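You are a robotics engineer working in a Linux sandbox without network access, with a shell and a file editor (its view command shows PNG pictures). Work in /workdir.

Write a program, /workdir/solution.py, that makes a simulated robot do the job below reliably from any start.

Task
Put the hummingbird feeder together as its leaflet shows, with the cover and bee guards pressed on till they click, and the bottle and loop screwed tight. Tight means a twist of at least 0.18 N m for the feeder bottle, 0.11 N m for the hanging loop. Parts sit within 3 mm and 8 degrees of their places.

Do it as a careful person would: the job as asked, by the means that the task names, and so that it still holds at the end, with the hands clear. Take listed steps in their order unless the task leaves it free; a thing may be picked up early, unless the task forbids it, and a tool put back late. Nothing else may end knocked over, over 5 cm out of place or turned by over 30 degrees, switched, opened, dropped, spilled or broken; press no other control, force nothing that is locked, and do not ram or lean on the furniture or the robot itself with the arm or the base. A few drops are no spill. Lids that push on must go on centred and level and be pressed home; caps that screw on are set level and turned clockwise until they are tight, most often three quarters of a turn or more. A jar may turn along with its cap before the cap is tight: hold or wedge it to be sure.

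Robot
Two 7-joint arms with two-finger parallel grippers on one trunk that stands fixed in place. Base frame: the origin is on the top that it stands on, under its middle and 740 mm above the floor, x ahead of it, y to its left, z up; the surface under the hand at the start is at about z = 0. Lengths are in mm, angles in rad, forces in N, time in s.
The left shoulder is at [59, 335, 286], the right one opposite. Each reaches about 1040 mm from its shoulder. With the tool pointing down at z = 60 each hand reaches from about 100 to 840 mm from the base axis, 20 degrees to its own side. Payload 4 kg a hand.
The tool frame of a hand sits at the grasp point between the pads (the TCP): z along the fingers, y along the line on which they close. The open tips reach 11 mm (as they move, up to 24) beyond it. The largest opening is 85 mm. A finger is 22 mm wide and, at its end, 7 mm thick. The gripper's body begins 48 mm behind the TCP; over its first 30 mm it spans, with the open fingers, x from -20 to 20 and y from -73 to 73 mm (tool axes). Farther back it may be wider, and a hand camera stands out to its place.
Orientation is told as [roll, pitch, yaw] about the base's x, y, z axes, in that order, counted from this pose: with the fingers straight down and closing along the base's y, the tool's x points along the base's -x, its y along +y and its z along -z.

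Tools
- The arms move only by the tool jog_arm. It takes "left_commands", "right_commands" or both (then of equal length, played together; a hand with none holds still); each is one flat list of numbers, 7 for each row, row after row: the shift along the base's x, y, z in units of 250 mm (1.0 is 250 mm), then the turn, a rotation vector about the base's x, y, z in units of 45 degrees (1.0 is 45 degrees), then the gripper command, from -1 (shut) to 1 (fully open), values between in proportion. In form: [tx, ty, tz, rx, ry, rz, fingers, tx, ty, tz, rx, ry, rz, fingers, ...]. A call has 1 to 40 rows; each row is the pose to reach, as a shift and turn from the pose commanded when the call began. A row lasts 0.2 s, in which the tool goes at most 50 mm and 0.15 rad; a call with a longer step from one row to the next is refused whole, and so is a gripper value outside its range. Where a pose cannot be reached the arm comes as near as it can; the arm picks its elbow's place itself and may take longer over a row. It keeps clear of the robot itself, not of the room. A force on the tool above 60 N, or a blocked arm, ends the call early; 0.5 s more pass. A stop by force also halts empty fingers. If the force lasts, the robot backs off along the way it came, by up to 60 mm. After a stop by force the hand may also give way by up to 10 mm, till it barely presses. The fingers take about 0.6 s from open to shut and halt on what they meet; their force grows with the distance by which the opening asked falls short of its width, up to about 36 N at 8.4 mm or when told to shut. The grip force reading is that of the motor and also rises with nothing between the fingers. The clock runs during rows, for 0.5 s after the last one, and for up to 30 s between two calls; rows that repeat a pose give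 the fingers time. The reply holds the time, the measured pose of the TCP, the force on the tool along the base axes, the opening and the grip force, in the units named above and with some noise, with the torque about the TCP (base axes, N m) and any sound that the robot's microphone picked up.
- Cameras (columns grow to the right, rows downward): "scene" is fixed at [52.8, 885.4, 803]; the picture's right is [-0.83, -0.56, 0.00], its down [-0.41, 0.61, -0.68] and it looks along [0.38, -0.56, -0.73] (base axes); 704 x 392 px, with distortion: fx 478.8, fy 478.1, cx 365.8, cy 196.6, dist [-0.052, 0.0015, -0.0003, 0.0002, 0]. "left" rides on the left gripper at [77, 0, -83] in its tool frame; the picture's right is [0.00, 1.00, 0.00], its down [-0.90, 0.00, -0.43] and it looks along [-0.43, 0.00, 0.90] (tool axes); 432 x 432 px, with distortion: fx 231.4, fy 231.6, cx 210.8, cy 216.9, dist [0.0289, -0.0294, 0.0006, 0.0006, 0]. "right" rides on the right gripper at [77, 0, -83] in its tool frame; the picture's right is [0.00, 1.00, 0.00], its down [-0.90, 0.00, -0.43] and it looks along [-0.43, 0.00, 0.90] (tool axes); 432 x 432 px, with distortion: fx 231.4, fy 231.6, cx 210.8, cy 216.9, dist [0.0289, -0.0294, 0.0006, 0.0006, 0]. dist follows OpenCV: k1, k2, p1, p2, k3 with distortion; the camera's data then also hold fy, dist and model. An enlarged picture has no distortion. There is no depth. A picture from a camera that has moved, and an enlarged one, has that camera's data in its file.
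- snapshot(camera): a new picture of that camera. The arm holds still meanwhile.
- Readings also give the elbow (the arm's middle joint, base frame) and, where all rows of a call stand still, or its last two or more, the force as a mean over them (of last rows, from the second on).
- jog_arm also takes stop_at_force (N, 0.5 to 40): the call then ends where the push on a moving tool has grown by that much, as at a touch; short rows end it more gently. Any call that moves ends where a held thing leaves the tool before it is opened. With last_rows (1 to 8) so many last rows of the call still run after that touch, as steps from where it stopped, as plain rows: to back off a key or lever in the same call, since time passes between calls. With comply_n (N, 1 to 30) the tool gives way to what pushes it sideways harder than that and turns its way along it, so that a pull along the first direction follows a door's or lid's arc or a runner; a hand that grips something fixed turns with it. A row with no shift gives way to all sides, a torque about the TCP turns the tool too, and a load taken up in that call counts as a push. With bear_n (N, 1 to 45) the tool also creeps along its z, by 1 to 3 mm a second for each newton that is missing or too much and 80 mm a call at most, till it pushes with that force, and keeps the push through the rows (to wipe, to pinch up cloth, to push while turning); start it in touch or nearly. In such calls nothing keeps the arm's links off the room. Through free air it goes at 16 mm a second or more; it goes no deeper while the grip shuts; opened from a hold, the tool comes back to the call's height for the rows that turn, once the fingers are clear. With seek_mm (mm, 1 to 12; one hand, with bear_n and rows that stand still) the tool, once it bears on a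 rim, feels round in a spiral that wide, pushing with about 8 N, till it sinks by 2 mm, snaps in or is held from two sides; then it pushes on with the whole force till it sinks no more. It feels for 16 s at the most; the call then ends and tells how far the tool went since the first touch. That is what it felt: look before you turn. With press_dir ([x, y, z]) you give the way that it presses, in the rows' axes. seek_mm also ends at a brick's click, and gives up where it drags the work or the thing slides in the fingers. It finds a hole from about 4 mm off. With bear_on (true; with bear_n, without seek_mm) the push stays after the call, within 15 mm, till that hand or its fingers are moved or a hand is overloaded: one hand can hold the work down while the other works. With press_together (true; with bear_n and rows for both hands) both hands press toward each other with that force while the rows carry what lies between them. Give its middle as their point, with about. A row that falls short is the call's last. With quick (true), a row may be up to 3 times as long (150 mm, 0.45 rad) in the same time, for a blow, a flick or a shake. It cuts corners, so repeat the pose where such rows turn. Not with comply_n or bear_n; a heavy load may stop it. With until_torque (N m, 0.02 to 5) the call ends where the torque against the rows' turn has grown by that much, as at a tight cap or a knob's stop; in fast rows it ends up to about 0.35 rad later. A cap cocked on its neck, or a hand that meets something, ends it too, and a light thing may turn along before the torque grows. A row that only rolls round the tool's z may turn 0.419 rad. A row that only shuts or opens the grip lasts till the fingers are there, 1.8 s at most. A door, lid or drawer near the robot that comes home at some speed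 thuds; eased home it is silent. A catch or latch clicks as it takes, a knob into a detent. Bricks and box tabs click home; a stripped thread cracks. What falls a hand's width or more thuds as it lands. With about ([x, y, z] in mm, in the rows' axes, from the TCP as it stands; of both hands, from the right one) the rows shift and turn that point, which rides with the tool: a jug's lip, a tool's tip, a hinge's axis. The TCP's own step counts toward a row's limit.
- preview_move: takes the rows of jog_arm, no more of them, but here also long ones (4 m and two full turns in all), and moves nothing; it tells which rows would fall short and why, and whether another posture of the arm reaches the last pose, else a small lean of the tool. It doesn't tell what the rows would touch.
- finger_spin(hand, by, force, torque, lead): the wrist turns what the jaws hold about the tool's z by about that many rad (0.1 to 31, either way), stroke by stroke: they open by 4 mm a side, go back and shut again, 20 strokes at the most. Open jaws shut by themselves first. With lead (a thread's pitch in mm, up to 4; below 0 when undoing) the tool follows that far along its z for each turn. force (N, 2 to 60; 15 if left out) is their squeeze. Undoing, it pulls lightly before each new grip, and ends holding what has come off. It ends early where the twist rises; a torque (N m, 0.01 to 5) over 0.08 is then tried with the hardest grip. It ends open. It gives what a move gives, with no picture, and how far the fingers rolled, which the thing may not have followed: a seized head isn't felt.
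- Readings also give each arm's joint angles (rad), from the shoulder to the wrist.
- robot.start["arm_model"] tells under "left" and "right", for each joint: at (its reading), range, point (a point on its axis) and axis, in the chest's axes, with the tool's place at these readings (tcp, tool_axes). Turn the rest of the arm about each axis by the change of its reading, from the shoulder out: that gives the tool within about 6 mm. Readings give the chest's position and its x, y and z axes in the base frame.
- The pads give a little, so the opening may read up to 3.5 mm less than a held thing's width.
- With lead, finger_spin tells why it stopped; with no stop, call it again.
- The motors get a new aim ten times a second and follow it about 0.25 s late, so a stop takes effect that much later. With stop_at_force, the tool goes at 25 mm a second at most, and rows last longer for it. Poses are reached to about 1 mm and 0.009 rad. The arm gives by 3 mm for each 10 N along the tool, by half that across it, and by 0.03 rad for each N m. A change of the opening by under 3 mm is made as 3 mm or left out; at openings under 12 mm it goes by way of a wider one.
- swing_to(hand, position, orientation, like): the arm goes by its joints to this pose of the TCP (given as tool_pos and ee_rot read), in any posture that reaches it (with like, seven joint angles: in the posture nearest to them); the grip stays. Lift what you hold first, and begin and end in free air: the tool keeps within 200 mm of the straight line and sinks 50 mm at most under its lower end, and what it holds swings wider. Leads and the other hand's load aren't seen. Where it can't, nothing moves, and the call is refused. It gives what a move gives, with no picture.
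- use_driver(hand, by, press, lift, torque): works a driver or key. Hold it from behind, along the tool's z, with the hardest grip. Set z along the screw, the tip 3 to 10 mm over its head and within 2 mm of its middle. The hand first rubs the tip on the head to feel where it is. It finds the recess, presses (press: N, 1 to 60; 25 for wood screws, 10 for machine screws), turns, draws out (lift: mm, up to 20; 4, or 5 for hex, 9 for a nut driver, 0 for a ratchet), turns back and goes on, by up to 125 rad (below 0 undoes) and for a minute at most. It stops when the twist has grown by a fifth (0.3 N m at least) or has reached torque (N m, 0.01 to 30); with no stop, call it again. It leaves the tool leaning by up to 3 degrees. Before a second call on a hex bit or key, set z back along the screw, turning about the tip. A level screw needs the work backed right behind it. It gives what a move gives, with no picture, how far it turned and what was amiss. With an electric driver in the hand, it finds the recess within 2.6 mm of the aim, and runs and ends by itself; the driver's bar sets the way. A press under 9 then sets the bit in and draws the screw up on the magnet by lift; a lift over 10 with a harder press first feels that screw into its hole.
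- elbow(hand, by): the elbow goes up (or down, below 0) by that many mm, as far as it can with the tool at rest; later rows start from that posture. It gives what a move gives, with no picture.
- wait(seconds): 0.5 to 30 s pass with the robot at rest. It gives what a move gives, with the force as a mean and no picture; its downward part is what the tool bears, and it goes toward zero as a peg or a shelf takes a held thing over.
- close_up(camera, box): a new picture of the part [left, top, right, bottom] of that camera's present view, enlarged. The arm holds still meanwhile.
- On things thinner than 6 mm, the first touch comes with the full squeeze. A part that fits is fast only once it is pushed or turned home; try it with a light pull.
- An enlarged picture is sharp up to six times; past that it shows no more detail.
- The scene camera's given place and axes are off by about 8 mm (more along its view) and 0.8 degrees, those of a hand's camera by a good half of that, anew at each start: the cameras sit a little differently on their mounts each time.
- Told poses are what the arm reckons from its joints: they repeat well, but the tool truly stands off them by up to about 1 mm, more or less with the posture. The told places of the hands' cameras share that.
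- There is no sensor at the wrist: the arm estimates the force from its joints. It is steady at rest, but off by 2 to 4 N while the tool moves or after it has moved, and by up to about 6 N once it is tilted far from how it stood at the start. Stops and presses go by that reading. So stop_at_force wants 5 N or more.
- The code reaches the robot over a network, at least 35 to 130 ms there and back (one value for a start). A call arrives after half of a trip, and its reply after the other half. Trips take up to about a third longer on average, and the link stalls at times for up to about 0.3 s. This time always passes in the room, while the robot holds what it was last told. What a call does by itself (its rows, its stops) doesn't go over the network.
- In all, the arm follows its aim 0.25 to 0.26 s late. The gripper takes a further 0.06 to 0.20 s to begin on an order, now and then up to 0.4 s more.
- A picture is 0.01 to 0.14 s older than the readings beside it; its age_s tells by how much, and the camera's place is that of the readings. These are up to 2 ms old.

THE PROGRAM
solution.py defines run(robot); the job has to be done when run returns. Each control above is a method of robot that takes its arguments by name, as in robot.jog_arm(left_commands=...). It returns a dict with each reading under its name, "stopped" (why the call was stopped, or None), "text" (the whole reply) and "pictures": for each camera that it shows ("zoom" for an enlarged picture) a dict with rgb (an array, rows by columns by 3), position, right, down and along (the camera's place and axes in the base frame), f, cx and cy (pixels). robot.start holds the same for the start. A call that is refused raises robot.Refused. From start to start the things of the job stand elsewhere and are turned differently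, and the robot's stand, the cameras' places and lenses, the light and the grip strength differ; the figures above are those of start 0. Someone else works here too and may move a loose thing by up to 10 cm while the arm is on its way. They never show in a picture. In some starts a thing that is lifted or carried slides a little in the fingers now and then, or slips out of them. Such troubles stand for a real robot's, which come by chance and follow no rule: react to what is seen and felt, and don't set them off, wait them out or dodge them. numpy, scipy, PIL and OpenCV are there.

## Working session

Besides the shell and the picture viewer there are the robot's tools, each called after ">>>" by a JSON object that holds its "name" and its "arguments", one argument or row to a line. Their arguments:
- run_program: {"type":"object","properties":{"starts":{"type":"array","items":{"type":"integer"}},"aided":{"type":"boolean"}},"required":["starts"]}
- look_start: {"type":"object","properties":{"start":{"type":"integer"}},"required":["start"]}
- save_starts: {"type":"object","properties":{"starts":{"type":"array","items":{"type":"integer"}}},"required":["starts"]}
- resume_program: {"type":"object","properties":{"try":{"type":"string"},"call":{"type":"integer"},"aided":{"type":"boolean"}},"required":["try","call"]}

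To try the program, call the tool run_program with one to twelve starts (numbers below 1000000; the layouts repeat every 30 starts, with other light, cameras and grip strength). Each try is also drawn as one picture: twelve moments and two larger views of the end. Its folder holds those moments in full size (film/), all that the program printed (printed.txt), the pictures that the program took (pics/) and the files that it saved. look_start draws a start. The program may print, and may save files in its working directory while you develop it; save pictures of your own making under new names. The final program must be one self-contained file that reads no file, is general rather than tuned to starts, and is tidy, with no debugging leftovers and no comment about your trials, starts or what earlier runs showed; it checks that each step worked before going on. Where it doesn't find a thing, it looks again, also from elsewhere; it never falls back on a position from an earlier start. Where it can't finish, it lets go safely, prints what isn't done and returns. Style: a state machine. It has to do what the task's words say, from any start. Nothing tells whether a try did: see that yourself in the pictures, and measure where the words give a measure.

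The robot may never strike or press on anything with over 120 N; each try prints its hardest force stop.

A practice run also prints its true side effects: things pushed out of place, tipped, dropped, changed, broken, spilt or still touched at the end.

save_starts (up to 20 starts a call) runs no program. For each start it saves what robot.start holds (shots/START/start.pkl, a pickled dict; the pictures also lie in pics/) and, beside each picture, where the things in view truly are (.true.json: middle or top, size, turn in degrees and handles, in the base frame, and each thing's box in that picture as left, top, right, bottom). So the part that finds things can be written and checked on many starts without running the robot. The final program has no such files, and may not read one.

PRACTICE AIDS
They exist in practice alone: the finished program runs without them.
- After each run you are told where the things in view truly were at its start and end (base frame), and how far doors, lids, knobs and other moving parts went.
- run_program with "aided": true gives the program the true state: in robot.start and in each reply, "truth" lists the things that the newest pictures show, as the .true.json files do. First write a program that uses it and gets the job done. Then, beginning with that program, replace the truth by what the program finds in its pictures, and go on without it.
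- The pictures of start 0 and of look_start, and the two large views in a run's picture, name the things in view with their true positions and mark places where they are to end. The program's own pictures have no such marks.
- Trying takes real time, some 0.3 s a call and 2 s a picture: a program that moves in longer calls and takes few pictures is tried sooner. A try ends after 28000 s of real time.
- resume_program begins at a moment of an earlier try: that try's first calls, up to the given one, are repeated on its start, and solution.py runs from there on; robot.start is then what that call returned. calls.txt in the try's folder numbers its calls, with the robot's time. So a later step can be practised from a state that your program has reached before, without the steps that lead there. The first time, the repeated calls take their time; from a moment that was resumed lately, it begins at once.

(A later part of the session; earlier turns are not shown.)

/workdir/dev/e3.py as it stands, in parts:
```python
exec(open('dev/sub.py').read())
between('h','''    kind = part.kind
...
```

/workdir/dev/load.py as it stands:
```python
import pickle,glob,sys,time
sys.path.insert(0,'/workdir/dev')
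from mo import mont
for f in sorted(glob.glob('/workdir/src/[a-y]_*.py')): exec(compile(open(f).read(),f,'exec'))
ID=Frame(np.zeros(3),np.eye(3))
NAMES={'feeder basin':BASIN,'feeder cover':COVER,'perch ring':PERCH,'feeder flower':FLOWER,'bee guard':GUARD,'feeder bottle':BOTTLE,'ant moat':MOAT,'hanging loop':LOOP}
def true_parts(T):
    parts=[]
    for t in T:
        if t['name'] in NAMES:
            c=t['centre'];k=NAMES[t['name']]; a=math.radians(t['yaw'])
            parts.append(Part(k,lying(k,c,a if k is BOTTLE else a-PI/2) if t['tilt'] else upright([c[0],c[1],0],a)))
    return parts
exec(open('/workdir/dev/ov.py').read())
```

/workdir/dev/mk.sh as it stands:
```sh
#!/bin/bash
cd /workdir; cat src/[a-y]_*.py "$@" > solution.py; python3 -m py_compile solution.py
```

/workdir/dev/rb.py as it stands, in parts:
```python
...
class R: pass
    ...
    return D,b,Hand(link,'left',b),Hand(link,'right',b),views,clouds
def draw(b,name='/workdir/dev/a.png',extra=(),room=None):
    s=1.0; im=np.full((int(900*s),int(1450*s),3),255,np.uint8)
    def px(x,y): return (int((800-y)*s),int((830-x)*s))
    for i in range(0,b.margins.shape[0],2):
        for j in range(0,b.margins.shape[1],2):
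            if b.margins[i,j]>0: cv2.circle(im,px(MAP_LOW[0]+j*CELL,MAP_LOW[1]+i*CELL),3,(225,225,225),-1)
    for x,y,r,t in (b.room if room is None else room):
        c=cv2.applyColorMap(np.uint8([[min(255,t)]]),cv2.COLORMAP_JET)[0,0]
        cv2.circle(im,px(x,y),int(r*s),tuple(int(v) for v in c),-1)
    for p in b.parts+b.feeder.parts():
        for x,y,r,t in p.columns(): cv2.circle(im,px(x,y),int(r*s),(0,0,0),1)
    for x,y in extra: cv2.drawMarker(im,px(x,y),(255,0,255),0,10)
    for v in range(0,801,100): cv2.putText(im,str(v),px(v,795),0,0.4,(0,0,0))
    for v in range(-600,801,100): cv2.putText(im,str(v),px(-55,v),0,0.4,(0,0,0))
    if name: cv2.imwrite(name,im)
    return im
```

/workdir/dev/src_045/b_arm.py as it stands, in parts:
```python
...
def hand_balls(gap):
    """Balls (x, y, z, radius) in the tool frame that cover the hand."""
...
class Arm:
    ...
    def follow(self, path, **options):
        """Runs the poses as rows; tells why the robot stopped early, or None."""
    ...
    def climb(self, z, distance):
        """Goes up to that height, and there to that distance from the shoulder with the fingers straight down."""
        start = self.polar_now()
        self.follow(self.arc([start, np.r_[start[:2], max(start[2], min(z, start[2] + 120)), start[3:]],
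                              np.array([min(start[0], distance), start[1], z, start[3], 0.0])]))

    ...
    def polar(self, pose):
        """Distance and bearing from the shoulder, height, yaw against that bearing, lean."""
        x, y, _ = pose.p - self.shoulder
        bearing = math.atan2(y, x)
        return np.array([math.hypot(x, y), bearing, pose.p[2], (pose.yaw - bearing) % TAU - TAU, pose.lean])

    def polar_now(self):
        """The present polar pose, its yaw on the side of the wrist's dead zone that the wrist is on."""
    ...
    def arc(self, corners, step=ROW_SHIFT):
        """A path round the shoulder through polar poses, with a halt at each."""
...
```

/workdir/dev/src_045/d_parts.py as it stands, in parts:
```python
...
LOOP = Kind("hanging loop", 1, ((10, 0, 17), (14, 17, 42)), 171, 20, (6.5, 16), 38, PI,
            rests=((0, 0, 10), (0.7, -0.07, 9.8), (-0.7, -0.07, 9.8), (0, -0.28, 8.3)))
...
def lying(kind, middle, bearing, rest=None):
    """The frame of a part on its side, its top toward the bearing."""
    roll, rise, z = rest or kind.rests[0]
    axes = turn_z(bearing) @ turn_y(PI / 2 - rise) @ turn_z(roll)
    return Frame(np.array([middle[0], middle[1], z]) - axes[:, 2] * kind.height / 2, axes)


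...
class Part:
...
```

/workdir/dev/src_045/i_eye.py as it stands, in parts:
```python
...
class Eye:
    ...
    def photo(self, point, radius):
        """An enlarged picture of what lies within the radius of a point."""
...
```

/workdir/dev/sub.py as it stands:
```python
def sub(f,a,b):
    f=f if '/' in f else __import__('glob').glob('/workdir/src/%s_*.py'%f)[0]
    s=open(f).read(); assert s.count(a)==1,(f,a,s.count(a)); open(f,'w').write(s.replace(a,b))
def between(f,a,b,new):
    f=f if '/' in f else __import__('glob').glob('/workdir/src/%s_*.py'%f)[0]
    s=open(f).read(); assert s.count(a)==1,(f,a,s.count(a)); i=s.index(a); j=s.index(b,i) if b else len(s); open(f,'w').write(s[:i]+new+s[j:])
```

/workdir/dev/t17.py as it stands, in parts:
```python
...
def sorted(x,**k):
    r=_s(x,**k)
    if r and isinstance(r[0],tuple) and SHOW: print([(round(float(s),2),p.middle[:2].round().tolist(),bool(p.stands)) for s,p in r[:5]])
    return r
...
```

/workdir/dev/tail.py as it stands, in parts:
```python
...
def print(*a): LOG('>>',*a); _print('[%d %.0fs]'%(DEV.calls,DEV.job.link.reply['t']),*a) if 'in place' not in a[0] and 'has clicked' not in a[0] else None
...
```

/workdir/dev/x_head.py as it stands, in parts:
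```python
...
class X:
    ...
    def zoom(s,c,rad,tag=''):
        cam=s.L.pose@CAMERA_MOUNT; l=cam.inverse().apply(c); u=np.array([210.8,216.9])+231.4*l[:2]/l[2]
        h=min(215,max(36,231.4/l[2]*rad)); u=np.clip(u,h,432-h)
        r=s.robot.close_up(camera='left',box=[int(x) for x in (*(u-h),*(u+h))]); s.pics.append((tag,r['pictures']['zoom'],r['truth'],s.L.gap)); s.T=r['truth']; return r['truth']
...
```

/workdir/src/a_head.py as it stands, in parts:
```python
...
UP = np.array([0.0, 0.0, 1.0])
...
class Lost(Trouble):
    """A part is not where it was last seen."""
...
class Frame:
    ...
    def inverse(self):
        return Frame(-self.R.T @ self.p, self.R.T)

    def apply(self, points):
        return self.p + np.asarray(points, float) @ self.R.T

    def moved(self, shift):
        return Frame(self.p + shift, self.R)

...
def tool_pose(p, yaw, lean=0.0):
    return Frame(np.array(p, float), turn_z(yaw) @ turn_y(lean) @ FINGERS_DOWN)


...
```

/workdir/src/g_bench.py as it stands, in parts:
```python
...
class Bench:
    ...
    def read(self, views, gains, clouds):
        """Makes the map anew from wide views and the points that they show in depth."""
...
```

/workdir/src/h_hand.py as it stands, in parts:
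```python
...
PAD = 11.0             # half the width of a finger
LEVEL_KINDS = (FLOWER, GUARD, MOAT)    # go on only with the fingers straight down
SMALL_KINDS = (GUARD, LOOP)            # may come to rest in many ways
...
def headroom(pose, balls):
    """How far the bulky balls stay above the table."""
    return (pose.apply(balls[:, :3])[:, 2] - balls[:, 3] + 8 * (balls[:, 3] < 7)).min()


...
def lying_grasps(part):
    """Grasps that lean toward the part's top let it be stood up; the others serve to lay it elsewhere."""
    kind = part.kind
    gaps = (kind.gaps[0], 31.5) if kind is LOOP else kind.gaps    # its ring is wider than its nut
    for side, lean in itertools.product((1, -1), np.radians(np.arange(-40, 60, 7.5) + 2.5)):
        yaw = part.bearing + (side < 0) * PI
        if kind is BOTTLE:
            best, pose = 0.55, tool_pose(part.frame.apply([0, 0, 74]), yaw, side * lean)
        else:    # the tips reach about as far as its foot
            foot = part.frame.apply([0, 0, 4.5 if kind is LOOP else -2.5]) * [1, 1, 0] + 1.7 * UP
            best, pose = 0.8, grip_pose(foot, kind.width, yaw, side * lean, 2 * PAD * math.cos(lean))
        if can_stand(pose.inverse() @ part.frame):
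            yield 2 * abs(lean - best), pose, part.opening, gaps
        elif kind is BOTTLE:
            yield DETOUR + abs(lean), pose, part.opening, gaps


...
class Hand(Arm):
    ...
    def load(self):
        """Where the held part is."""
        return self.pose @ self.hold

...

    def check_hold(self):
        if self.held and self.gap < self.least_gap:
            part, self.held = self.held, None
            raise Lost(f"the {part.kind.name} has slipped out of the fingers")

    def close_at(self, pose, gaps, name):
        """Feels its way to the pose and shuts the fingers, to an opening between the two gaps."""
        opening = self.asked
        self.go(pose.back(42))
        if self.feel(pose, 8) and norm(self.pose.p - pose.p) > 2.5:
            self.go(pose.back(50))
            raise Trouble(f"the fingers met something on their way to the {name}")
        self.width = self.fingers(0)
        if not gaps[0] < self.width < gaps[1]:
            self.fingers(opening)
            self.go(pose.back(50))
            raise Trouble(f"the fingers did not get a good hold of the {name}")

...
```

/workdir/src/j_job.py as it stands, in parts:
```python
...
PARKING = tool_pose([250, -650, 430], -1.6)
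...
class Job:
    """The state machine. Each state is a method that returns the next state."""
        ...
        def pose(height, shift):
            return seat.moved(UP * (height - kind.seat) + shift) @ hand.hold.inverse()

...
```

```bash
cd /workdir && cat > dev/e1.py <<'E'
exec(open('dev/sub.py').read())
between('h','''    def check_hold(self):''','''    def close_at(''','''    def check_hold(self):
        if self.held and self.gap < self.least_gap:
            name, self.least_gap = self.held.kind.name, EMPTY_GAP
            if self.gap > EMPTY_GAP:
                raise Lost(f"the {name} has turned in the fingers")
            self.held = None
            raise Lost(f"the {name} has slipped out of the fingers")

''')
sub('h','''LEVEL_KINDS =''','''EMPTY_GAP = 3.0        # below this opening nothing is between the fingers
LEVEL_KINDS =''')
sub('h','''        else:    # the tips reach about as far as its foot
            foot = part.frame.apply([0, 0, 4.5 if kind is LOOP else -2.5]) * [1, 1, 0] + 1.7 * UP
''','''        else:    # the tips reach about as far as its foot; farther if a loop's ring droops, to keep off that
            along = 4.5 + 6 * part.frame.R[2, 2] if kind is LOOP else -2.5
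            foot = part.frame.apply([0, 0, along]) * [1, 1, 0] + 1.7 * UP
''')
E
python3 dev/e1.py; cat > dev/t49.py <<'E'
exec(open('/workdir/dev/rb.py').read())
for rest in LOOP.rests:
    p=Part(LOOP,lying(LOOP,[400,100],0.3,rest))
    print(rest,[(round(math.degrees(pose.lean)),round(c,1),round(headroom((pose.inverse()@p.frame).inverse(),hand_balls(85)),1)) for c,pose,o,g in lying_grasps(p) if pose.lean>0])
E
python3 dev/t49.py
```

```text
(0, 0, 10) [(45, np.float64(0.0), np.float64(16.9)), (52, np.float64(0.2), np.float64(25.1)), (60, np.float64(0.5), np.float64(26.0))]
(0.7, -0.07, 9.8) [(45, np.float64(0.0), np.float64(6.6)), (52, np.float64(0.2), np.float64(23.6)), (60, np.float64(0.5), np.float64(24.5))]
(-0.7, -0.07, 9.8) [(45, np.float64(0.0), np.float64(6.6)), (52, np.float64(0.2), np.float64(23.6)), (60, np.float64(0.5), np.float64(24.5))]
(0, -0.28, 8.3) [(60, np.float64(0.5), np.float64(10.8))]
```

```bash
cd /workdir && sed -i 's/pose.lean>0/pose.lean<0/; s/round(c,1),round(headroom(\(.*\)),1))/float(round(c,1)),float(round(headroom(\1),1)))/' dev/t49.py && python3 dev/t49.py; dev/mk.sh dev/tail.py; python3 -c "import solution"
```

```text
(0, 0, 10) [(-30, 0.6, 12.3), (-38, 0.3, 22.6), (-45, 0.0, 24.0), (-53, 0.2, 25.1), (-60, 0.5, 26.0)]
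(0.7, -0.07, 9.8) [(-38, 0.3, 18.8), (-45, 0.0, 22.4), (-53, 0.2, 23.6), (-60, 0.5, 24.5)]
(-0.7, -0.07, 9.8) [(-38, 0.3, 18.8), (-45, 0.0, 22.4), (-53, 0.2, 23.6), (-60, 0.5, 24.5)]
(0, -0.28, 8.3) [(-45, 0.0, 7.4), (-53, 0.2, 19.1), (-60, 0.5, 20.1)]
```

>>> {"name": "run_program", "arguments": {
  "starts": [41,42,43,44,45,47,49,53,54,55],
  "aided": true
}}

```text
start 41: the program ran to its end; ended at 873 s after 584 calls; force stops 0; side effects: none; picture: runs/047_start41/film.png
truly, at the start (base frame, mm): feeder basin middle [217.0, 331.0, 12.0], turned -97.0 degrees; perch ring middle [230.0, 130.0, 12.0], turned -90.0 degrees; feeder flower middle [436.0, 94.0, 5.0], turned 152.0 degrees; feeder flower middle [518.0, 114.0, 5.0], turned 148.0 degrees; feeder flower middle [361.0, 86.0, 5.0], turned 38.0 degrees; feeder flower middle [369.0, 305.0, 5.0], turned 18.0 degrees; ant moat middle [372.0, 166.0, 11.0], turned -110.0 degrees; feeder cover middle [124.0, 487.0, 17.0], turned 78.0 degrees; bee guard middle [359.0, 9.0, 7.0], turned -177.0 degrees; bee guard middle [451.0, 264.0, 7.0], turned 142.0 degrees; bee guard middle [120.0, 238.0, 7.0], turned -52.0 degrees; bee guard middle [275.0, 243.0, 7.0], turned 104.0 degrees; feeder bottle middle [380.0, 486.0, 28.0], turned -142.0 degrees; hanging loop middle [295.0, 437.0, 10.0], turned 103.0 degrees; salad oil bottle middle [720.0, -20.0, 259.0], turned 170.0 degrees; sealing ring middle [335.0, -70.0, 5.0], turned -90.0 degrees
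truly, at the end (base frame, mm): feeder basin middle [499.0, -15.0, 12.0], turned 65.0 degrees; perch ring middle [499.0, -14.0, 26.0], turned 67.0 degrees; feeder flower middle [514.0, 23.0, 33.0], turned -66.0 degrees; feeder flower middle [484.0, -53.0, 33.0], turned -69.0 degrees; feeder flower middle [461.0, 0.0, 33.0], turned -44.0 degrees; feeder flower middle [536.0, -30.0, 33.0], turned 177.0 degrees; ant moat middle [499.0, -15.0, 160.0], turned -136.0 degrees; feeder cover middle [499.0, -15.0, 34.0], turned 158.0 degrees; bee guard middle [461.0, 1.0, 42.0], turned 24.0 degrees; bee guard middle [483.0, -53.0, 42.0], turned 10.0 degrees; bee guard middle [537.0, -30.0, 42.0], turned -178.0 degrees; bee guard middle [514.0, 23.0, 42.0], turned -131.0 degrees; feeder bottle middle [499.0, -15.0, 110.0], turned 88.0 degrees; hanging loop middle [499.0, -15.0, 192.0], turned -101.0 degrees; lid middle [720.0, -20.0, 354.0], turned 170.0 degrees; salad oil bottle middle [720.0, -20.0, 259.0], turned 170.0 degrees
truly, parts that move: spinner crank turns from 0 (shut) to 360 (open) degrees: 0 at the start, 0 to 0 on the way, 0 at the end
[436 610s] the bottle is tight at 0.34 N m
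[572 854s] the hanging loop is tight at 0.24 N m
[584 873s] the feeder is put together

start 42: the program ran to its end; ended at 968 s after 639 calls; force stops 0; side effects: none; picture: runs/047_start42/film.png
truly, at the start (base frame, mm): feeder basin middle [310.0, 202.0, 12.0], turned -87.0 degrees; perch ring middle [160.0, 36.0, 12.0], turned -165.0 degrees; feeder flower middle [406.0, 123.0, 5.0], turned -4.0 degrees; feeder flower middle [376.0, 385.0, 5.0], turned -97.0 degrees; feeder flower middle [513.0, -93.0, 5.0], turned -163.0 degrees; feeder flower middle [130.0, 218.0, 5.0], turned 126.0 degrees; ant moat middle [314.0, 533.0, 11.0], turned -58.0 degrees; feeder cover middle [261.0, 399.0, 17.0], turned 12.0 degrees; bee guard middle [465.0, 273.0, 7.0], turned 95.0 degrees; bee guard middle [473.0, 211.0, 7.0], turned 113.0 degrees; bee guard middle [347.0, 293.0, 7.0], turned -122.0 degrees; bee guard middle [505.0, 157.0, 7.0], turned 144.0 degrees; feeder bottle middle [440.0, 519.0, 28.0], turned -133.0 degrees; hanging loop middle [169.0, 283.0, 10.0], turned 90.0 degrees; sealing ring middle [385.0, -120.0, 5.0], turned -90.0 degrees; feeder leaflet middle [634.0, 360.0, 133.0], turned -90.0 degrees
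truly, at the end (base frame, mm): feeder basin middle [418.0, 150.0, 12.0], turned -55.0 degrees; perch ring middle [419.0, 151.0, 26.0], turned -92.0 degrees; feeder flower middle [418.0, 192.0, 33.0], turned 24.0 degrees; feeder flower middle [418.0, 108.0, 33.0], turned -97.0 degrees; feeder flower middle [458.0, 151.0, 33.0], turned 152.0 degrees; feeder flower middle [376.0, 151.0, 33.0], turned 125.0 degrees; ant moat middle [418.0, 150.0, 160.0], turned 13.0 degrees; feeder cover middle [418.0, 150.0, 34.0], turned 0.0 degrees; bee guard middle [377.0, 151.0, 42.0], turned -175.0 degrees; bee guard middle [418.0, 191.0, 42.0], turned 163.0 degrees; bee guard middle [459.0, 150.0, 42.0], turned -100.0 degrees; bee guard middle [418.0, 109.0, 42.0], turned -133.0 degrees; feeder bottle middle [418.0, 150.0, 110.0], turned 126.0 degrees; hanging loop middle [418.0, 150.0, 192.0], turned -145.0 degrees; feeder leaflet middle [634.0, 360.0, 133.0], turned -90.0 degrees; sealing ring middle [385.0, -120.0, 5.0], turned -90.0 degrees
truly, parts that move: spinner crank turns from 0 (shut) to 360 (open) degrees: 0 at the start, 0 to 0 on the way, 0 at the end
[256 330s] fetch: the flower has slipped out of the fingers
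[489 686s] the bottle is tight at 0.33 N m
[628 950s] the hanging loop is tight at 0.25 N m
[639 968s] the feeder is put together

start 43: the program ran to its end; ended at 918 s after 630 calls; force stops 0; side effects: none; picture: runs/047_start43/film.png
truly, at the start (base frame, mm): feeder basin middle [312.0, 392.0, 12.0], turned -71.0 degrees; perch ring middle [148.0, 172.0, 12.0], turned -79.0 degrees; feeder flower middle [441.0, 449.0, 5.0], turned -30.0 degrees; feeder flower middle [374.0, 221.0, 5.0], turned -120.0 degrees; feeder flower middle [606.0, 200.0, 5.0], turned -66.0 degrees; feeder flower middle [417.0, 117.0, 5.0], turned -125.0 degrees; ant moat middle [195.0, 312.0, 11.0], turned -81.0 degrees; feeder cover middle [125.0, 512.0, 17.0], turned 30.0 degrees; bee guard middle [478.0, 383.0, 7.0], turned 38.0 degrees; bee guard middle [512.0, 426.0, 7.0], turned 5.0 degrees; bee guard middle [293.0, 7.0, 7.0], turned -76.0 degrees; bee guard middle [424.0, 192.0, 7.0], turned -129.0 degrees; feeder bottle middle [396.0, 527.0, 28.0], turned 171.0 degrees; hanging loop middle [488.0, 616.0, 10.0], turned 118.0 degrees; sealing ring middle [385.0, -20.0, 5.0], turned -90.0 degrees; feeder leaflet middle [634.0, 460.0, 133.0], turned -90.0 degrees
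truly, at the end (base frame, mm): feeder basin middle [383.0, 326.0, 12.0], turned -110.0 degrees; perch ring middle [383.0, 325.0, 26.0], turned -72.0 degrees; feeder flower middle [344.0, 312.0, 33.0], turned -115.0 degrees; feeder flower middle [369.0, 364.0, 33.0], turned -100.0 degrees; feeder flower middle [397.0, 287.0, 33.0], turned -15.0 degrees; feeder flower middle [422.0, 340.0, 33.0], turned -120.0 degrees; ant moat middle [383.0, 327.0, 160.0], turned -96.0 degrees; feeder cover middle [383.0, 326.0, 34.0], turned -70.0 degrees; bee guard middle [422.0, 340.0, 42.0], turned 30.0 degrees; bee guard middle [369.0, 365.0, 42.0], turned -49.0 degrees; bee guard middle [397.0, 288.0, 42.0], turned -42.0 degrees; bee guard middle [344.0, 312.0, 42.0], turned -124.0 degrees; feeder bottle middle [383.0, 326.0, 110.0], turned -78.0 degrees; hanging loop middle [383.0, 326.0, 192.0], turned 92.0 degrees; feeder leaflet middle [634.0, 460.0, 133.0], turned -90.0 degrees
truly, parts that move: spinner crank turns from 0 (shut) to 360 (open) degrees: 0 at the start, 0 to 0 on the way, 0 at the end
[437 596s] the bottle is tight at 0.38 N m
[619 900s] the hanging loop is tight at 0.25 N m
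[630 918s] the feeder is put together

start 44: the program ran to its end; ended at 977 s after 660 calls; force stops 0; side effects: none; picture: runs/047_start44/film.png
truly, at the start (base frame, mm): feeder basin middle [196.0, 122.0, 12.0], turned -5.0 degrees; perch ring middle [187.0, -154.0, 12.0], turned -129.0 degrees; feeder flower middle [610.0, -197.0, 5.0], turned 109.0 degrees; feeder flower middle [462.0, 47.0, 5.0], turned 177.0 degrees; feeder flower middle [514.0, -279.0, 5.0], turned 113.0 degrees; feeder flower middle [329.0, -116.0, 5.0], turned 46.0 degrees; ant moat middle [322.0, 343.0, 11.0], turned 115.0 degrees; feeder cover middle [342.0, 206.0, 17.0], turned 171.0 degrees; bee guard middle [339.0, 48.0, 7.0], turned 81.0 degrees; bee guard middle [375.0, -81.0, 7.0], turned 88.0 degrees; bee guard middle [554.0, -146.0, 7.0], turned 110.0 degrees; bee guard middle [294.0, 59.0, 7.0], turned 126.0 degrees; feeder bottle middle [472.0, 231.0, 28.0], turned -136.0 degrees; hanging loop middle [447.0, -29.0, 10.0], turned -15.0 degrees; feeder leaflet middle [634.0, 160.0, 133.0], turned -90.0 degrees; sealing ring middle [385.0, -320.0, 5.0], turned -90.0 degrees
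truly, at the end (base frame, mm): feeder basin middle [402.0, 75.0, 12.0], turned 53.0 degrees; perch ring middle [402.0, 74.0, 26.0], turned -64.0 degrees; feeder flower middle [421.0, 39.0, 33.0], turned 120.0 degrees; feeder flower middle [438.0, 94.0, 33.0], turned -135.0 degrees; feeder flower middle [383.0, 111.0, 33.0], turned -34.0 degrees; feeder flower middle [365.0, 57.0, 33.0], turned 103.0 degrees; ant moat middle [402.0, 75.0, 160.0], turned 170.0 degrees; feeder cover middle [402.0, 75.0, 34.0], turned -153.0 degrees; bee guard middle [421.0, 39.0, 42.0], turned 127.0 degrees; bee guard middle [438.0, 94.0, 42.0], turned -125.0 degrees; bee guard middle [365.0, 56.0, 42.0], turned 168.0 degrees; bee guard middle [383.0, 111.0, 42.0], turned -161.0 degrees; feeder bottle middle [402.0, 75.0, 110.0], turned 123.0 degrees; hanging loop middle [402.0, 75.0, 192.0], turned 177.0 degrees; feeder leaflet middle [634.0, 160.0, 133.0], turned -90.0 degrees; fountain base middle [298.0, -570.0, 44.0], turned -90.0 degrees
truly, parts that move: spinner crank turns from 0 (shut) to 360 (open) degrees: 0 at the start, 0 to 0 on the way, 0 at the end
[283 364s] fetch: the flower has slipped out of the fingers
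[506 694s] the bottle is tight at 0.34 N m
[649 960s] the hanging loop is tight at 0.24 N m
[660 977s] the feeder is put together

start 45: the program ran to its end; ended at 960 s after 628 calls; force stops 0; side effects: none; picture: runs/047_start45/film.png
truly, at the start (base frame, mm): feeder basin middle [228.0, 277.0, 12.0], turned 88.0 degrees; perch ring middle [220.0, 124.0, 12.0], turned -89.0 degrees; feeder flower middle [380.0, 113.0, 5.0], turned -38.0 degrees; feeder flower middle [359.0, 15.0, 5.0], turned 151.0 degrees; feeder flower middle [370.0, 192.0, 5.0], turned -25.0 degrees; feeder flower middle [446.0, 214.0, 5.0], turned 146.0 degrees; ant moat middle [333.0, 301.0, 11.0], turned -100.0 degrees; feeder cover middle [228.0, 428.0, 17.0], turned 111.0 degrees; bee guard middle [437.0, 119.0, 7.0], turned -67.0 degrees; bee guard middle [456.0, 80.0, 7.0], turned -96.0 degrees; bee guard middle [329.0, 369.0, 7.0], turned -160.0 degrees; bee guard middle [294.0, 7.0, 7.0], turned -161.0 degrees; feeder bottle middle [344.0, 590.0, 28.0], turned -58.0 degrees; hanging loop middle [369.0, 432.0, 10.0], turned 103.0 degrees; feeder leaflet middle [584.0, 410.0, 133.0], turned -90.0 degrees; sealing ring middle [335.0, -70.0, 5.0], turned -90.0 degrees
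truly, at the end (base frame, mm): feeder basin middle [505.0, 20.0, 12.0], turned -168.0 degrees; perch ring middle [505.0, 21.0, 26.0], turned 75.0 degrees; feeder flower middle [545.0, 12.0, 33.0], turned 119.0 degrees; feeder flower middle [465.0, 29.0, 33.0], turned -73.0 degrees; feeder flower middle [514.0, 61.0, 33.0], turned 81.0 degrees; feeder flower middle [496.0, -20.0, 33.0], turned 23.0 degrees; ant moat middle [505.0, 20.0, 160.0], turned 139.0 degrees; feeder cover middle [505.0, 20.0, 34.0], turned 167.0 degrees; bee guard middle [495.0, -19.0, 42.0], turned 73.0 degrees; bee guard middle [465.0, 30.0, 42.0], turned 93.0 degrees; bee guard middle [545.0, 11.0, 42.0], turned -86.0 degrees; bee guard middle [514.0, 60.0, 42.0], turned -21.0 degrees; feeder bottle middle [505.0, 20.0, 110.0], turned -158.0 degrees; hanging loop middle [505.0, 20.0, 192.0], turned 159.0 degrees; lid middle [720.0, -20.0, 354.0], turned 170.0 degrees; salad oil bottle middle [720.0, -20.0, 259.0], turned 170.0 degrees
truly, parts that move: spinner crank turns from 0 (shut) to 360 (open) degrees: 0 at the start, 0 to 0 on the way, 0 at the end
[421 589s] the bottle is tight at 0.35 N m
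[617 942s] the hanging loop is tight at 0.26 N m
[628 960s] the feeder is put together

start 47: the program ran to its end; ended at 966 s after 638 calls; force stops 0; side effects: none; picture: runs/047_start47/film.png
truly, at the start (base frame, mm): feeder basin middle [325.0, 328.0, 12.0], turned 166.0 degrees; perch ring middle [179.0, 139.0, 12.0], turned -174.0 degrees; feeder flower middle [292.0, 494.0, 5.0], turned -165.0 degrees; feeder flower middle [350.0, 605.0, 5.0], turned -54.0 degrees; feeder flower middle [302.0, 74.0, 5.0], turned 104.0 degrees; feeder flower middle [406.0, 122.0, 5.0], turned 166.0 degrees; ant moat middle [202.0, 391.0, 11.0], turned 118.0 degrees; feeder cover middle [145.0, 545.0, 17.0], turned 131.0 degrees; bee guard middle [435.0, 331.0, 7.0], turned -90.0 degrees; bee guard middle [450.0, 392.0, 7.0], turned 134.0 degrees; bee guard middle [325.0, 224.0, 7.0], turned -56.0 degrees; bee guard middle [591.0, 182.0, 7.0], turned -109.0 degrees; feeder bottle middle [418.0, 475.0, 28.0], turned 155.0 degrees; hanging loop middle [377.0, 214.0, 10.0], turned -12.0 degrees; sealing ring middle [385.0, -20.0, 5.0], turned -90.0 degrees; medium fountain tier middle [410.0, -120.0, 14.0], turned -90.0 degrees
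truly, at the end (base frame, mm): feeder basin middle [538.0, 66.0, 12.0], turned -83.0 degrees; perch ring middle [538.0, 65.0, 26.0], turned -10.0 degrees; feeder flower middle [578.0, 60.0, 33.0], turned -172.0 degrees; feeder flower middle [498.0, 72.0, 33.0], turned 12.0 degrees; feeder flower middle [532.0, 24.0, 33.0], turned -100.0 degrees; feeder flower middle [544.0, 106.0, 33.0], turned -52.0 degrees; ant moat middle [538.0, 65.0, 160.0], turned -133.0 degrees; feeder cover middle [538.0, 66.0, 34.0], turned 171.0 degrees; bee guard middle [532.0, 25.0, 42.0], turned 23.0 degrees; bee guard middle [578.0, 60.0, 42.0], turned -160.0 degrees; bee guard middle [544.0, 106.0, 42.0], turned 68.0 degrees; bee guard middle [497.0, 72.0, 42.0], turned 17.0 degrees; feeder bottle middle [538.0, 66.0, 110.0], turned 58.0 degrees; hanging loop middle [538.0, 66.0, 192.0], turned -99.0 degrees; lid middle [770.0, 30.0, 354.0], turned 170.0 degrees; salad oil bottle middle [770.0, 30.0, 259.0], turned 170.0 degrees
truly, parts that move: spinner crank turns from 0 (shut) to 360 (open) degrees: 0 at the start, 0 to 0 on the way, 0 at the end
[263 351s] fetch: the fingers did not get a good hold of the bee guard
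[333 437s] fetch: the bee guard is not where it was
[466 666s] the bottle is tight at 0.33 N m
[626 946s] the hanging loop is tight at 0.25 N m
[638 966s] the feeder is put together

start 49: the program ran to its end; ended at 882 s after 598 calls; force stops 0; side effects: none; picture: runs/047_start49/film.png
truly, at the start (base frame, mm): feeder basin middle [246.0, 367.0, 12.0], turned 179.0 degrees; perch ring middle [213.0, 206.0, 12.0], turned -96.0 degrees; feeder flower middle [300.0, 537.0, 5.0], turned -167.0 degrees; feeder flower middle [400.0, 170.0, 5.0], turned -121.0 degrees; feeder flower middle [466.0, 432.0, 5.0], turned -97.0 degrees; feeder flower middle [410.0, 262.0, 5.0], turned 69.0 degrees; ant moat middle [388.0, 457.0, 11.0], turned -179.0 degrees; feeder cover middle [187.0, 524.0, 17.0], turned 116.0 degrees; bee guard middle [495.0, 388.0, 7.0], turned 147.0 degrees; bee guard middle [343.0, 372.0, 7.0], turned -28.0 degrees; bee guard middle [458.0, 241.0, 7.0], turned 80.0 degrees; bee guard middle [293.0, 83.0, 7.0], turned -118.0 degrees; feeder bottle middle [445.0, 582.0, 28.0], turned -81.0 degrees; hanging loop middle [498.0, 333.0, 10.0], turned 122.0 degrees; sealing ring middle [385.0, -20.0, 5.0], turned -90.0 degrees; feeder leaflet middle [634.0, 460.0, 133.0], turned -90.0 degrees
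truly, at the end (base frame, mm): feeder basin middle [502.0, 95.0, 12.0], turned 121.0 degrees; perch ring middle [502.0, 94.0, 26.0], turned -89.0 degrees; feeder flower middle [461.0, 93.0, 33.0], turned 106.0 degrees; feeder flower middle [504.0, 53.0, 33.0], turned -177.0 degrees; feeder flower middle [544.0, 96.0, 33.0], turned -80.0 degrees; feeder flower middle [501.0, 136.0, 33.0], turned 27.0 degrees; ant moat middle [502.0, 95.0, 160.0], turned -150.0 degrees; feeder cover middle [502.0, 95.0, 34.0], turned 3.0 degrees; bee guard middle [504.0, 54.0, 42.0], turned 15.0 degrees; bee guard middle [501.0, 136.0, 42.0], turned -101.0 degrees; bee guard middle [543.0, 97.0, 42.0], turned 38.0 degrees; bee guard middle [462.0, 93.0, 42.0], turned -133.0 degrees; feeder bottle middle [502.0, 95.0, 110.0], turned -111.0 degrees; hanging loop middle [502.0, 95.0, 192.0], turned -18.0 degrees; salad oil bottle middle [770.0, 30.0, 259.0], turned 170.0 degrees; lettuce leaf middle [820.0, 135.0, 172.0], turned 5.0 degrees
truly, parts that move: spinner crank turns from 0 (shut) to 360 (open) degrees: 0 at the start, 0 to 0 on the way, 0 at the end
[420 571s] the bottle is tight at 0.33 N m
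[587 865s] the hanging loop is tight at 0.26 N m
[598 882s] the feeder is put together

start 53: the program ran to its end; ended at 971 s after 647 calls; force stops 0; side effects: none; picture: runs/047_start53/film.png
truly, at the start (base frame, mm): feeder basin middle [251.0, 413.0, 12.0], turned -95.0 degrees; perch ring middle [240.0, 198.0, 12.0], turned -15.0 degrees; feeder flower middle [394.0, 244.0, 5.0], turned -110.0 degrees; feeder flower middle [356.0, 482.0, 5.0], turned -171.0 degrees; feeder flower middle [547.0, 123.0, 5.0], turned 172.0 degrees; feeder flower middle [129.0, 456.0, 5.0], turned 174.0 degrees; ant moat middle [265.0, 661.0, 11.0], turned 71.0 degrees; feeder cover middle [133.0, 568.0, 17.0], turned -159.0 degrees; bee guard middle [250.0, 519.0, 7.0], turned -123.0 degrees; bee guard middle [411.0, 391.0, 7.0], turned -40.0 degrees; bee guard middle [416.0, 464.0, 7.0], turned -155.0 degrees; bee guard middle [345.0, 401.0, 7.0], turned -119.0 degrees; feeder bottle middle [385.0, 589.0, 28.0], turned 90.0 degrees; hanging loop middle [360.0, 343.0, 10.0], turned 76.0 degrees; sealing ring middle [335.0, 30.0, 5.0], turned -90.0 degrees; medium fountain tier middle [360.0, -70.0, 14.0], turned -90.0 degrees
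truly, at the end (base frame, mm): feeder basin middle [468.0, 143.0, 12.0], turned -147.0 degrees; perch ring middle [468.0, 142.0, 26.0], turned 3.0 degrees; feeder flower middle [464.0, 183.0, 33.0], turned -123.0 degrees; feeder flower middle [472.0, 102.0, 33.0], turned -166.0 degrees; feeder flower middle [427.0, 139.0, 33.0], turned 177.0 degrees; feeder flower middle [509.0, 147.0, 33.0], turned 127.0 degrees; ant moat middle [468.0, 143.0, 160.0], turned 72.0 degrees; feeder cover middle [468.0, 143.0, 34.0], turned 95.0 degrees; bee guard middle [465.0, 184.0, 42.0], turned 152.0 degrees; bee guard middle [509.0, 146.0, 42.0], turned -76.0 degrees; bee guard middle [472.0, 102.0, 42.0], turned 61.0 degrees; bee guard middle [427.0, 139.0, 42.0], turned -159.0 degrees; feeder bottle middle [468.0, 143.0, 110.0], turned -94.0 degrees; hanging loop middle [468.0, 143.0, 192.0], turned 175.0 degrees; sealing ring middle [335.0, 30.0, 5.0], turned -90.0 degrees; medium fountain tier middle [360.0, -70.0, 14.0], turned -90.0 degrees
truly, parts that move: spinner crank turns from 0 (shut) to 360 (open) degrees: 0 at the start, 0 to 0 on the way, 0 at the end
[166 224s] fetch: the fingers did not get a good hold of the perch ring
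[169 226s] fetch: the perch ring is not where it was
[490 686s] the bottle is tight at 0.38 N m
[636 954s] the hanging loop is tight at 0.28 N m
[647 971s] the feeder is put together

start 54: the program ran to its end; ended at 979 s after 632 calls; force stops 0; side effects: none; picture: runs/047_start54/film.png
truly, at the start (base frame, mm): feeder basin middle [185.0, 337.0, 12.0], turned -99.0 degrees; perch ring middle [127.0, 138.0, 12.0], turned 103.0 degrees; feeder flower middle [461.0, 105.0, 5.0], turned 20.0 degrees; feeder flower middle [459.0, -3.0, 5.0], turned 91.0 degrees; feeder flower middle [342.0, 279.0, 5.0], turned 3.0 degrees; feeder flower middle [345.0, 169.0, 5.0], turned -86.0 degrees; ant moat middle [359.0, 385.0, 11.0], turned 0.0 degrees; feeder cover middle [226.0, 499.0, 17.0], turned 74.0 degrees; bee guard middle [479.0, 536.0, 7.0], turned -175.0 degrees; bee guard middle [399.0, 303.0, 7.0], turned -91.0 degrees; bee guard middle [372.0, 229.0, 7.0], turned 44.0 degrees; bee guard middle [358.0, 327.0, 7.0], turned 58.0 degrees; feeder bottle middle [371.0, 501.0, 28.0], turned 91.0 degrees; hanging loop middle [337.0, 623.0, 10.0], turned -84.0 degrees; sealing ring middle [385.0, -20.0, 5.0], turned -90.0 degrees; medium fountain tier middle [410.0, -120.0, 14.0], turned -90.0 degrees
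truly, at the end (base frame, mm): feeder basin middle [465.0, 126.0, 12.0], turned -159.0 degrees; perch ring middle [465.0, 127.0, 26.0], turned 104.0 degrees; feeder flower middle [425.0, 115.0, 33.0], turned -142.0 degrees; feeder flower middle [477.0, 87.0, 33.0], turned 34.0 degrees; feeder flower middle [505.0, 137.0, 33.0], turned -87.0 degrees; feeder flower middle [453.0, 166.0, 33.0], turned -159.0 degrees; ant moat middle [465.0, 127.0, 160.0], turned 56.0 degrees; feeder cover middle [465.0, 126.0, 34.0], turned -75.0 degrees; bee guard middle [454.0, 166.0, 42.0], turned 65.0 degrees; bee guard middle [426.0, 115.0, 42.0], turned 178.0 degrees; bee guard middle [505.0, 137.0, 42.0], turned -28.0 degrees; bee guard middle [476.0, 87.0, 42.0], turned 59.0 degrees; feeder bottle middle [465.0, 126.0, 110.0], turned 0.0 degrees; hanging loop middle [465.0, 126.0, 192.0], turned 176.0 degrees; lid middle [770.0, 30.0, 354.0], turned 170.0 degrees; salad oil bottle middle [770.0, 30.0, 259.0], turned 170.0 degrees
truly, parts that move: spinner crank turns from 0 (shut) to 360 (open) degrees: 0 at the start, 0 to 0 on the way, 0 at the end
[355 467s] fetch: the bottle is not where it was
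[463 665s] the bottle is tight at 0.33 N m
[621 961s] the hanging loop is tight at 0.27 N m
[632 979s] the feeder is put together

start 55: the program ran to its end; ended at 1170 s after 751 calls; force stops 0; side effects: none; picture: runs/047_start55/film.png
truly, at the start (base frame, mm): feeder basin middle [201.0, 343.0, 12.0], turned -68.0 degrees; perch ring middle [217.0, 107.0, 12.0], turned -3.0 degrees; feeder flower middle [527.0, 154.0, 5.0], turned -31.0 degrees; feeder flower middle [337.0, 234.0, 5.0], turned 179.0 degrees; feeder flower middle [372.0, 22.0, 5.0], turned -21.0 degrees; feeder flower middle [360.0, 180.0, 5.0], turned 130.0 degrees; ant moat middle [334.0, 539.0, 11.0], turned -96.0 degrees; feeder cover middle [156.0, 513.0, 17.0], turned -102.0 degrees; bee guard middle [492.0, -21.0, 7.0], turned -99.0 degrees; bee guard middle [307.0, 289.0, 7.0], turned -65.0 degrees; bee guard middle [229.0, 219.0, 7.0], turned -117.0 degrees; bee guard middle [445.0, 197.0, 7.0], turned 77.0 degrees; feeder bottle middle [400.0, 410.0, 28.0], turned -139.0 degrees; hanging loop middle [444.0, 292.0, 10.0], turned -67.0 degrees; sealing ring middle [335.0, -70.0, 5.0], turned -90.0 degrees; salad oil bottle middle [720.0, -20.0, 259.0], turned 170.0 degrees
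truly, at the end (base frame, mm): feeder basin middle [384.0, 119.0, 12.0], turned -155.0 degrees; perch ring middle [384.0, 119.0, 26.0], turned -79.0 degrees; feeder flower middle [397.0, 79.0, 33.0], turned -49.0 degrees; feeder flower middle [423.0, 133.0, 33.0], turned 108.0 degrees; feeder flower middle [344.0, 106.0, 33.0], turned -92.0 degrees; feeder flower middle [371.0, 159.0, 33.0], turned 38.0 degrees; ant moat middle [384.0, 119.0, 160.0], turned -81.0 degrees; feeder cover middle [384.0, 119.0, 34.0], turned 108.0 degrees; bee guard middle [397.0, 80.0, 42.0], turned -155.0 degrees; bee guard middle [371.0, 158.0, 42.0], turned 118.0 degrees; bee guard middle [345.0, 106.0, 42.0], turned -142.0 degrees; bee guard middle [423.0, 132.0, 42.0], turned 49.0 degrees; feeder bottle middle [384.0, 119.0, 110.0], turned -179.0 degrees; hanging loop middle [384.0, 119.0, 192.0], turned -18.0 degrees; sealing ring middle [335.0, -70.0, 5.0], turned -90.0 degrees; salad oil bottle middle [720.0, -20.0, 259.0], turned 170.0 degrees
truly, parts that move: spinner crank turns from 0 (shut) to 360 (open) degrees: 0 at the start, 0 to 0 on the way, 0 at the end
[405 544s] mount: the bottle has slipped out of the fingers
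[449 616s] fetch: the bottle is not where it was
[546 796s] the bottle is tight at 0.35 N m
[740 1153s] the hanging loop is tight at 0.29 N m
[751 1170s] the feeder is put together
```

```bash
cd /workdir && ls dev | grep -iv "\.py$\|cache_" | head -60 | tr '\n' ' '; echo; ls runs | head -20 | tr '\n' ' '; ls *.md *.txt 2>/dev/null; for r in runs/00[1-4]*; do echo $r $(ls $r/pics | grep -c zoom); done
```

```text
E0.pkl a.png b.png loops.pkl m0.png m1.png m2.png m3.png mk.sh src_029 src_034 src_038 src_043 src_045 src_old 
003_start13 004_start0 005_start27 006_start27 007_start18 008_start11 008_start13 008_start18 008_start27 008_start5 008_start8 009_start0 010_start0 011_start0 012_start0 013_start0 014_start0 015_start0 016_start0 017_start0 runs/003_start13 22
runs/004_start0 32
```

```bash
cd /workdir && cat > dev/t50.py <<'E'
exec(open('/workdir/dev/rb.py').read())
import json
fs=sorted(glob.glob('/workdir/runs/003_start13/pics/*zoom.png'))+sorted(glob.glob('/workdir/runs/004_start0/pics/*zoom.png'))
ims=[cv2.putText(cv2.resize(cv2.imread(f),(160,160)),f.split('/')[3][:3]+' '+f.split('/')[-1][:3],(2,12),0,.4,(0,255,255)) for f in fs]
ims+= [np.zeros_like(ims[0])]*(-len(ims)%9)
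cv2.imwrite('/workdir/dev/a.png',np.vstack([np.hstack(ims[k:k+9]) for k in range(0,len(ims),9)]))
E
python3 dev/t50.py
```

```text
(no output)
```

View /workdir/dev/a.png

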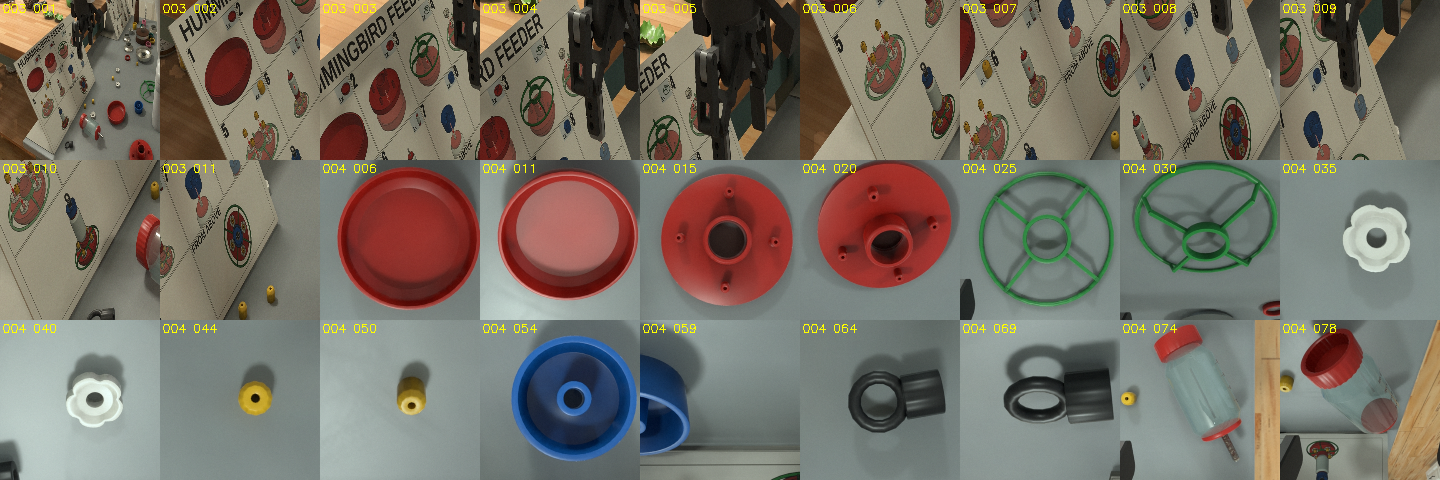

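```bash
cd /workdir && cat > dev/tail_leaf.py <<'E'


import pickle
def run(robot):
    job=Job(robot); h=job.hand
    job.helper.follow(job.helper.arc([job.helper.polar_now(),job.helper.polar(PARKING)]))
    pics=[]
    for y,pt in ((400,(568,400,50)),(400,(568,340,50)),(330,(622,300,150)),(560,(595,610,105)),(560,(568,560,50))):
        h.climb(300,380)
        pose=tool_pose([470,y,190 if pt[2]<100 else 230],0,0.35)
        h.follow(h.arc([h.polar_now(),h.polar(pose.moved(UP*60)),h.polar(pose)]))
        job.eye.gains=np.ones(3,np.float32)
        ph=job.eye.photo(np.array(pt,float),48)
        pics.append((ph.view.rgb,ph.view.f,ph.view.centre,ph.view.camera.p,ph.view.camera.R))
    pickle.dump(pics,open('leaf.pkl','wb'))
E
dev/mk.sh dev/tail_leaf.py; python3 -c "import solution"
```

```text
(no output)
```

>>> {"name": "run_program", "arguments": {
  "starts": [13],
  "aided": true
}}

```text
start 13: the program ran to its end; ended at 44 s after 18 calls; force stops 0; side effects: none; picture: runs/048_start13/film.png
truly, at the start (base frame, mm): feeder basin middle [312.0, 392.0, 12.0], turned -71.0 degrees; perch ring middle [148.0, 172.0, 12.0], turned -79.0 degrees; feeder flower middle [441.0, 449.0, 5.0], turned -30.0 degrees; feeder flower middle [374.0, 221.0, 5.0], turned -120.0 degrees; feeder flower middle [606.0, 200.0, 5.0], turned -66.0 degrees; feeder flower middle [417.0, 117.0, 5.0], turned -125.0 degrees; ant moat middle [195.0, 312.0, 11.0], turned -81.0 degrees; feeder cover middle [125.0, 512.0, 17.0], turned 30.0 degrees; bee guard middle [478.0, 383.0, 7.0], turned 38.0 degrees; bee guard middle [512.0, 426.0, 7.0], turned 5.0 degrees; bee guard middle [293.0, 7.0, 7.0], turned -76.0 degrees; bee guard middle [424.0, 192.0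, 7.0], turned -129.0 degrees; feeder bottle middle [396.0, 527.0, 28.0], turned 171.0 degrees; hanging loop middle [488.0, 616.0, 10.0], turned 118.0 degrees; feeder leaflet middle [634.0, 460.0, 133.0], turned -90.0 degrees; sealing ring middle [385.0, -20.0, 5.0], turned -90.0 degrees
truly, at the end (base frame, mm): feeder basin middle [312.0, 392.0, 12.0], turned -71.0 degrees; perch ring middle [148.0, 172.0, 12.0], turned -79.0 degrees; feeder flower middle [441.0, 449.0, 5.0], turned -30.0 degrees; feeder flower middle [374.0, 221.0, 5.0], turned -120.0 degrees; feeder flower middle [606.0, 200.0, 5.0], turned -66.0 degrees; feeder flower middle [417.0, 117.0, 5.0], turned -125.0 degrees; ant moat middle [195.0, 312.0, 11.0], turned -81.0 degrees; feeder cover middle [125.0, 512.0, 17.0], turned 30.0 degrees; bee guard middle [478.0, 383.0, 7.0], turned 38.0 degrees; bee guard middle [512.0, 426.0, 7.0], turned 5.0 degrees; bee guard middle [293.0, 7.0, 7.0], turned -76.0 degrees; bee guard middle [424.0, 192.0, 7.0], turned -129.0 degrees; feeder bottle middle [396.0, 527.0, 28.0], turned 171.0 degrees; hanging loop middle [488.0, 616.0, 10.0], turned 118.0 degrees; feeder leaflet middle [634.0, 460.0, 133.0], turned -90.0 degrees
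```

```bash
cd /workdir && python3 - <<'E'
import pickle,cv2,numpy as np
P=pickle.load(open('runs/048_start13/leaf.pkl','rb'))
ims=[cv2.resize(np.clip(p[0][...,::-1]*1.3,0,255).astype(np.uint8),(520,520),interpolation=cv2.INTER_CUBIC) for p in P]; ims.append(ims[0]*0)
cv2.imwrite('dev/a.png',np.vstack([np.hstack(ims[:3]),np.hstack(ims[3:])]))
E
```

```text
(no output)
```

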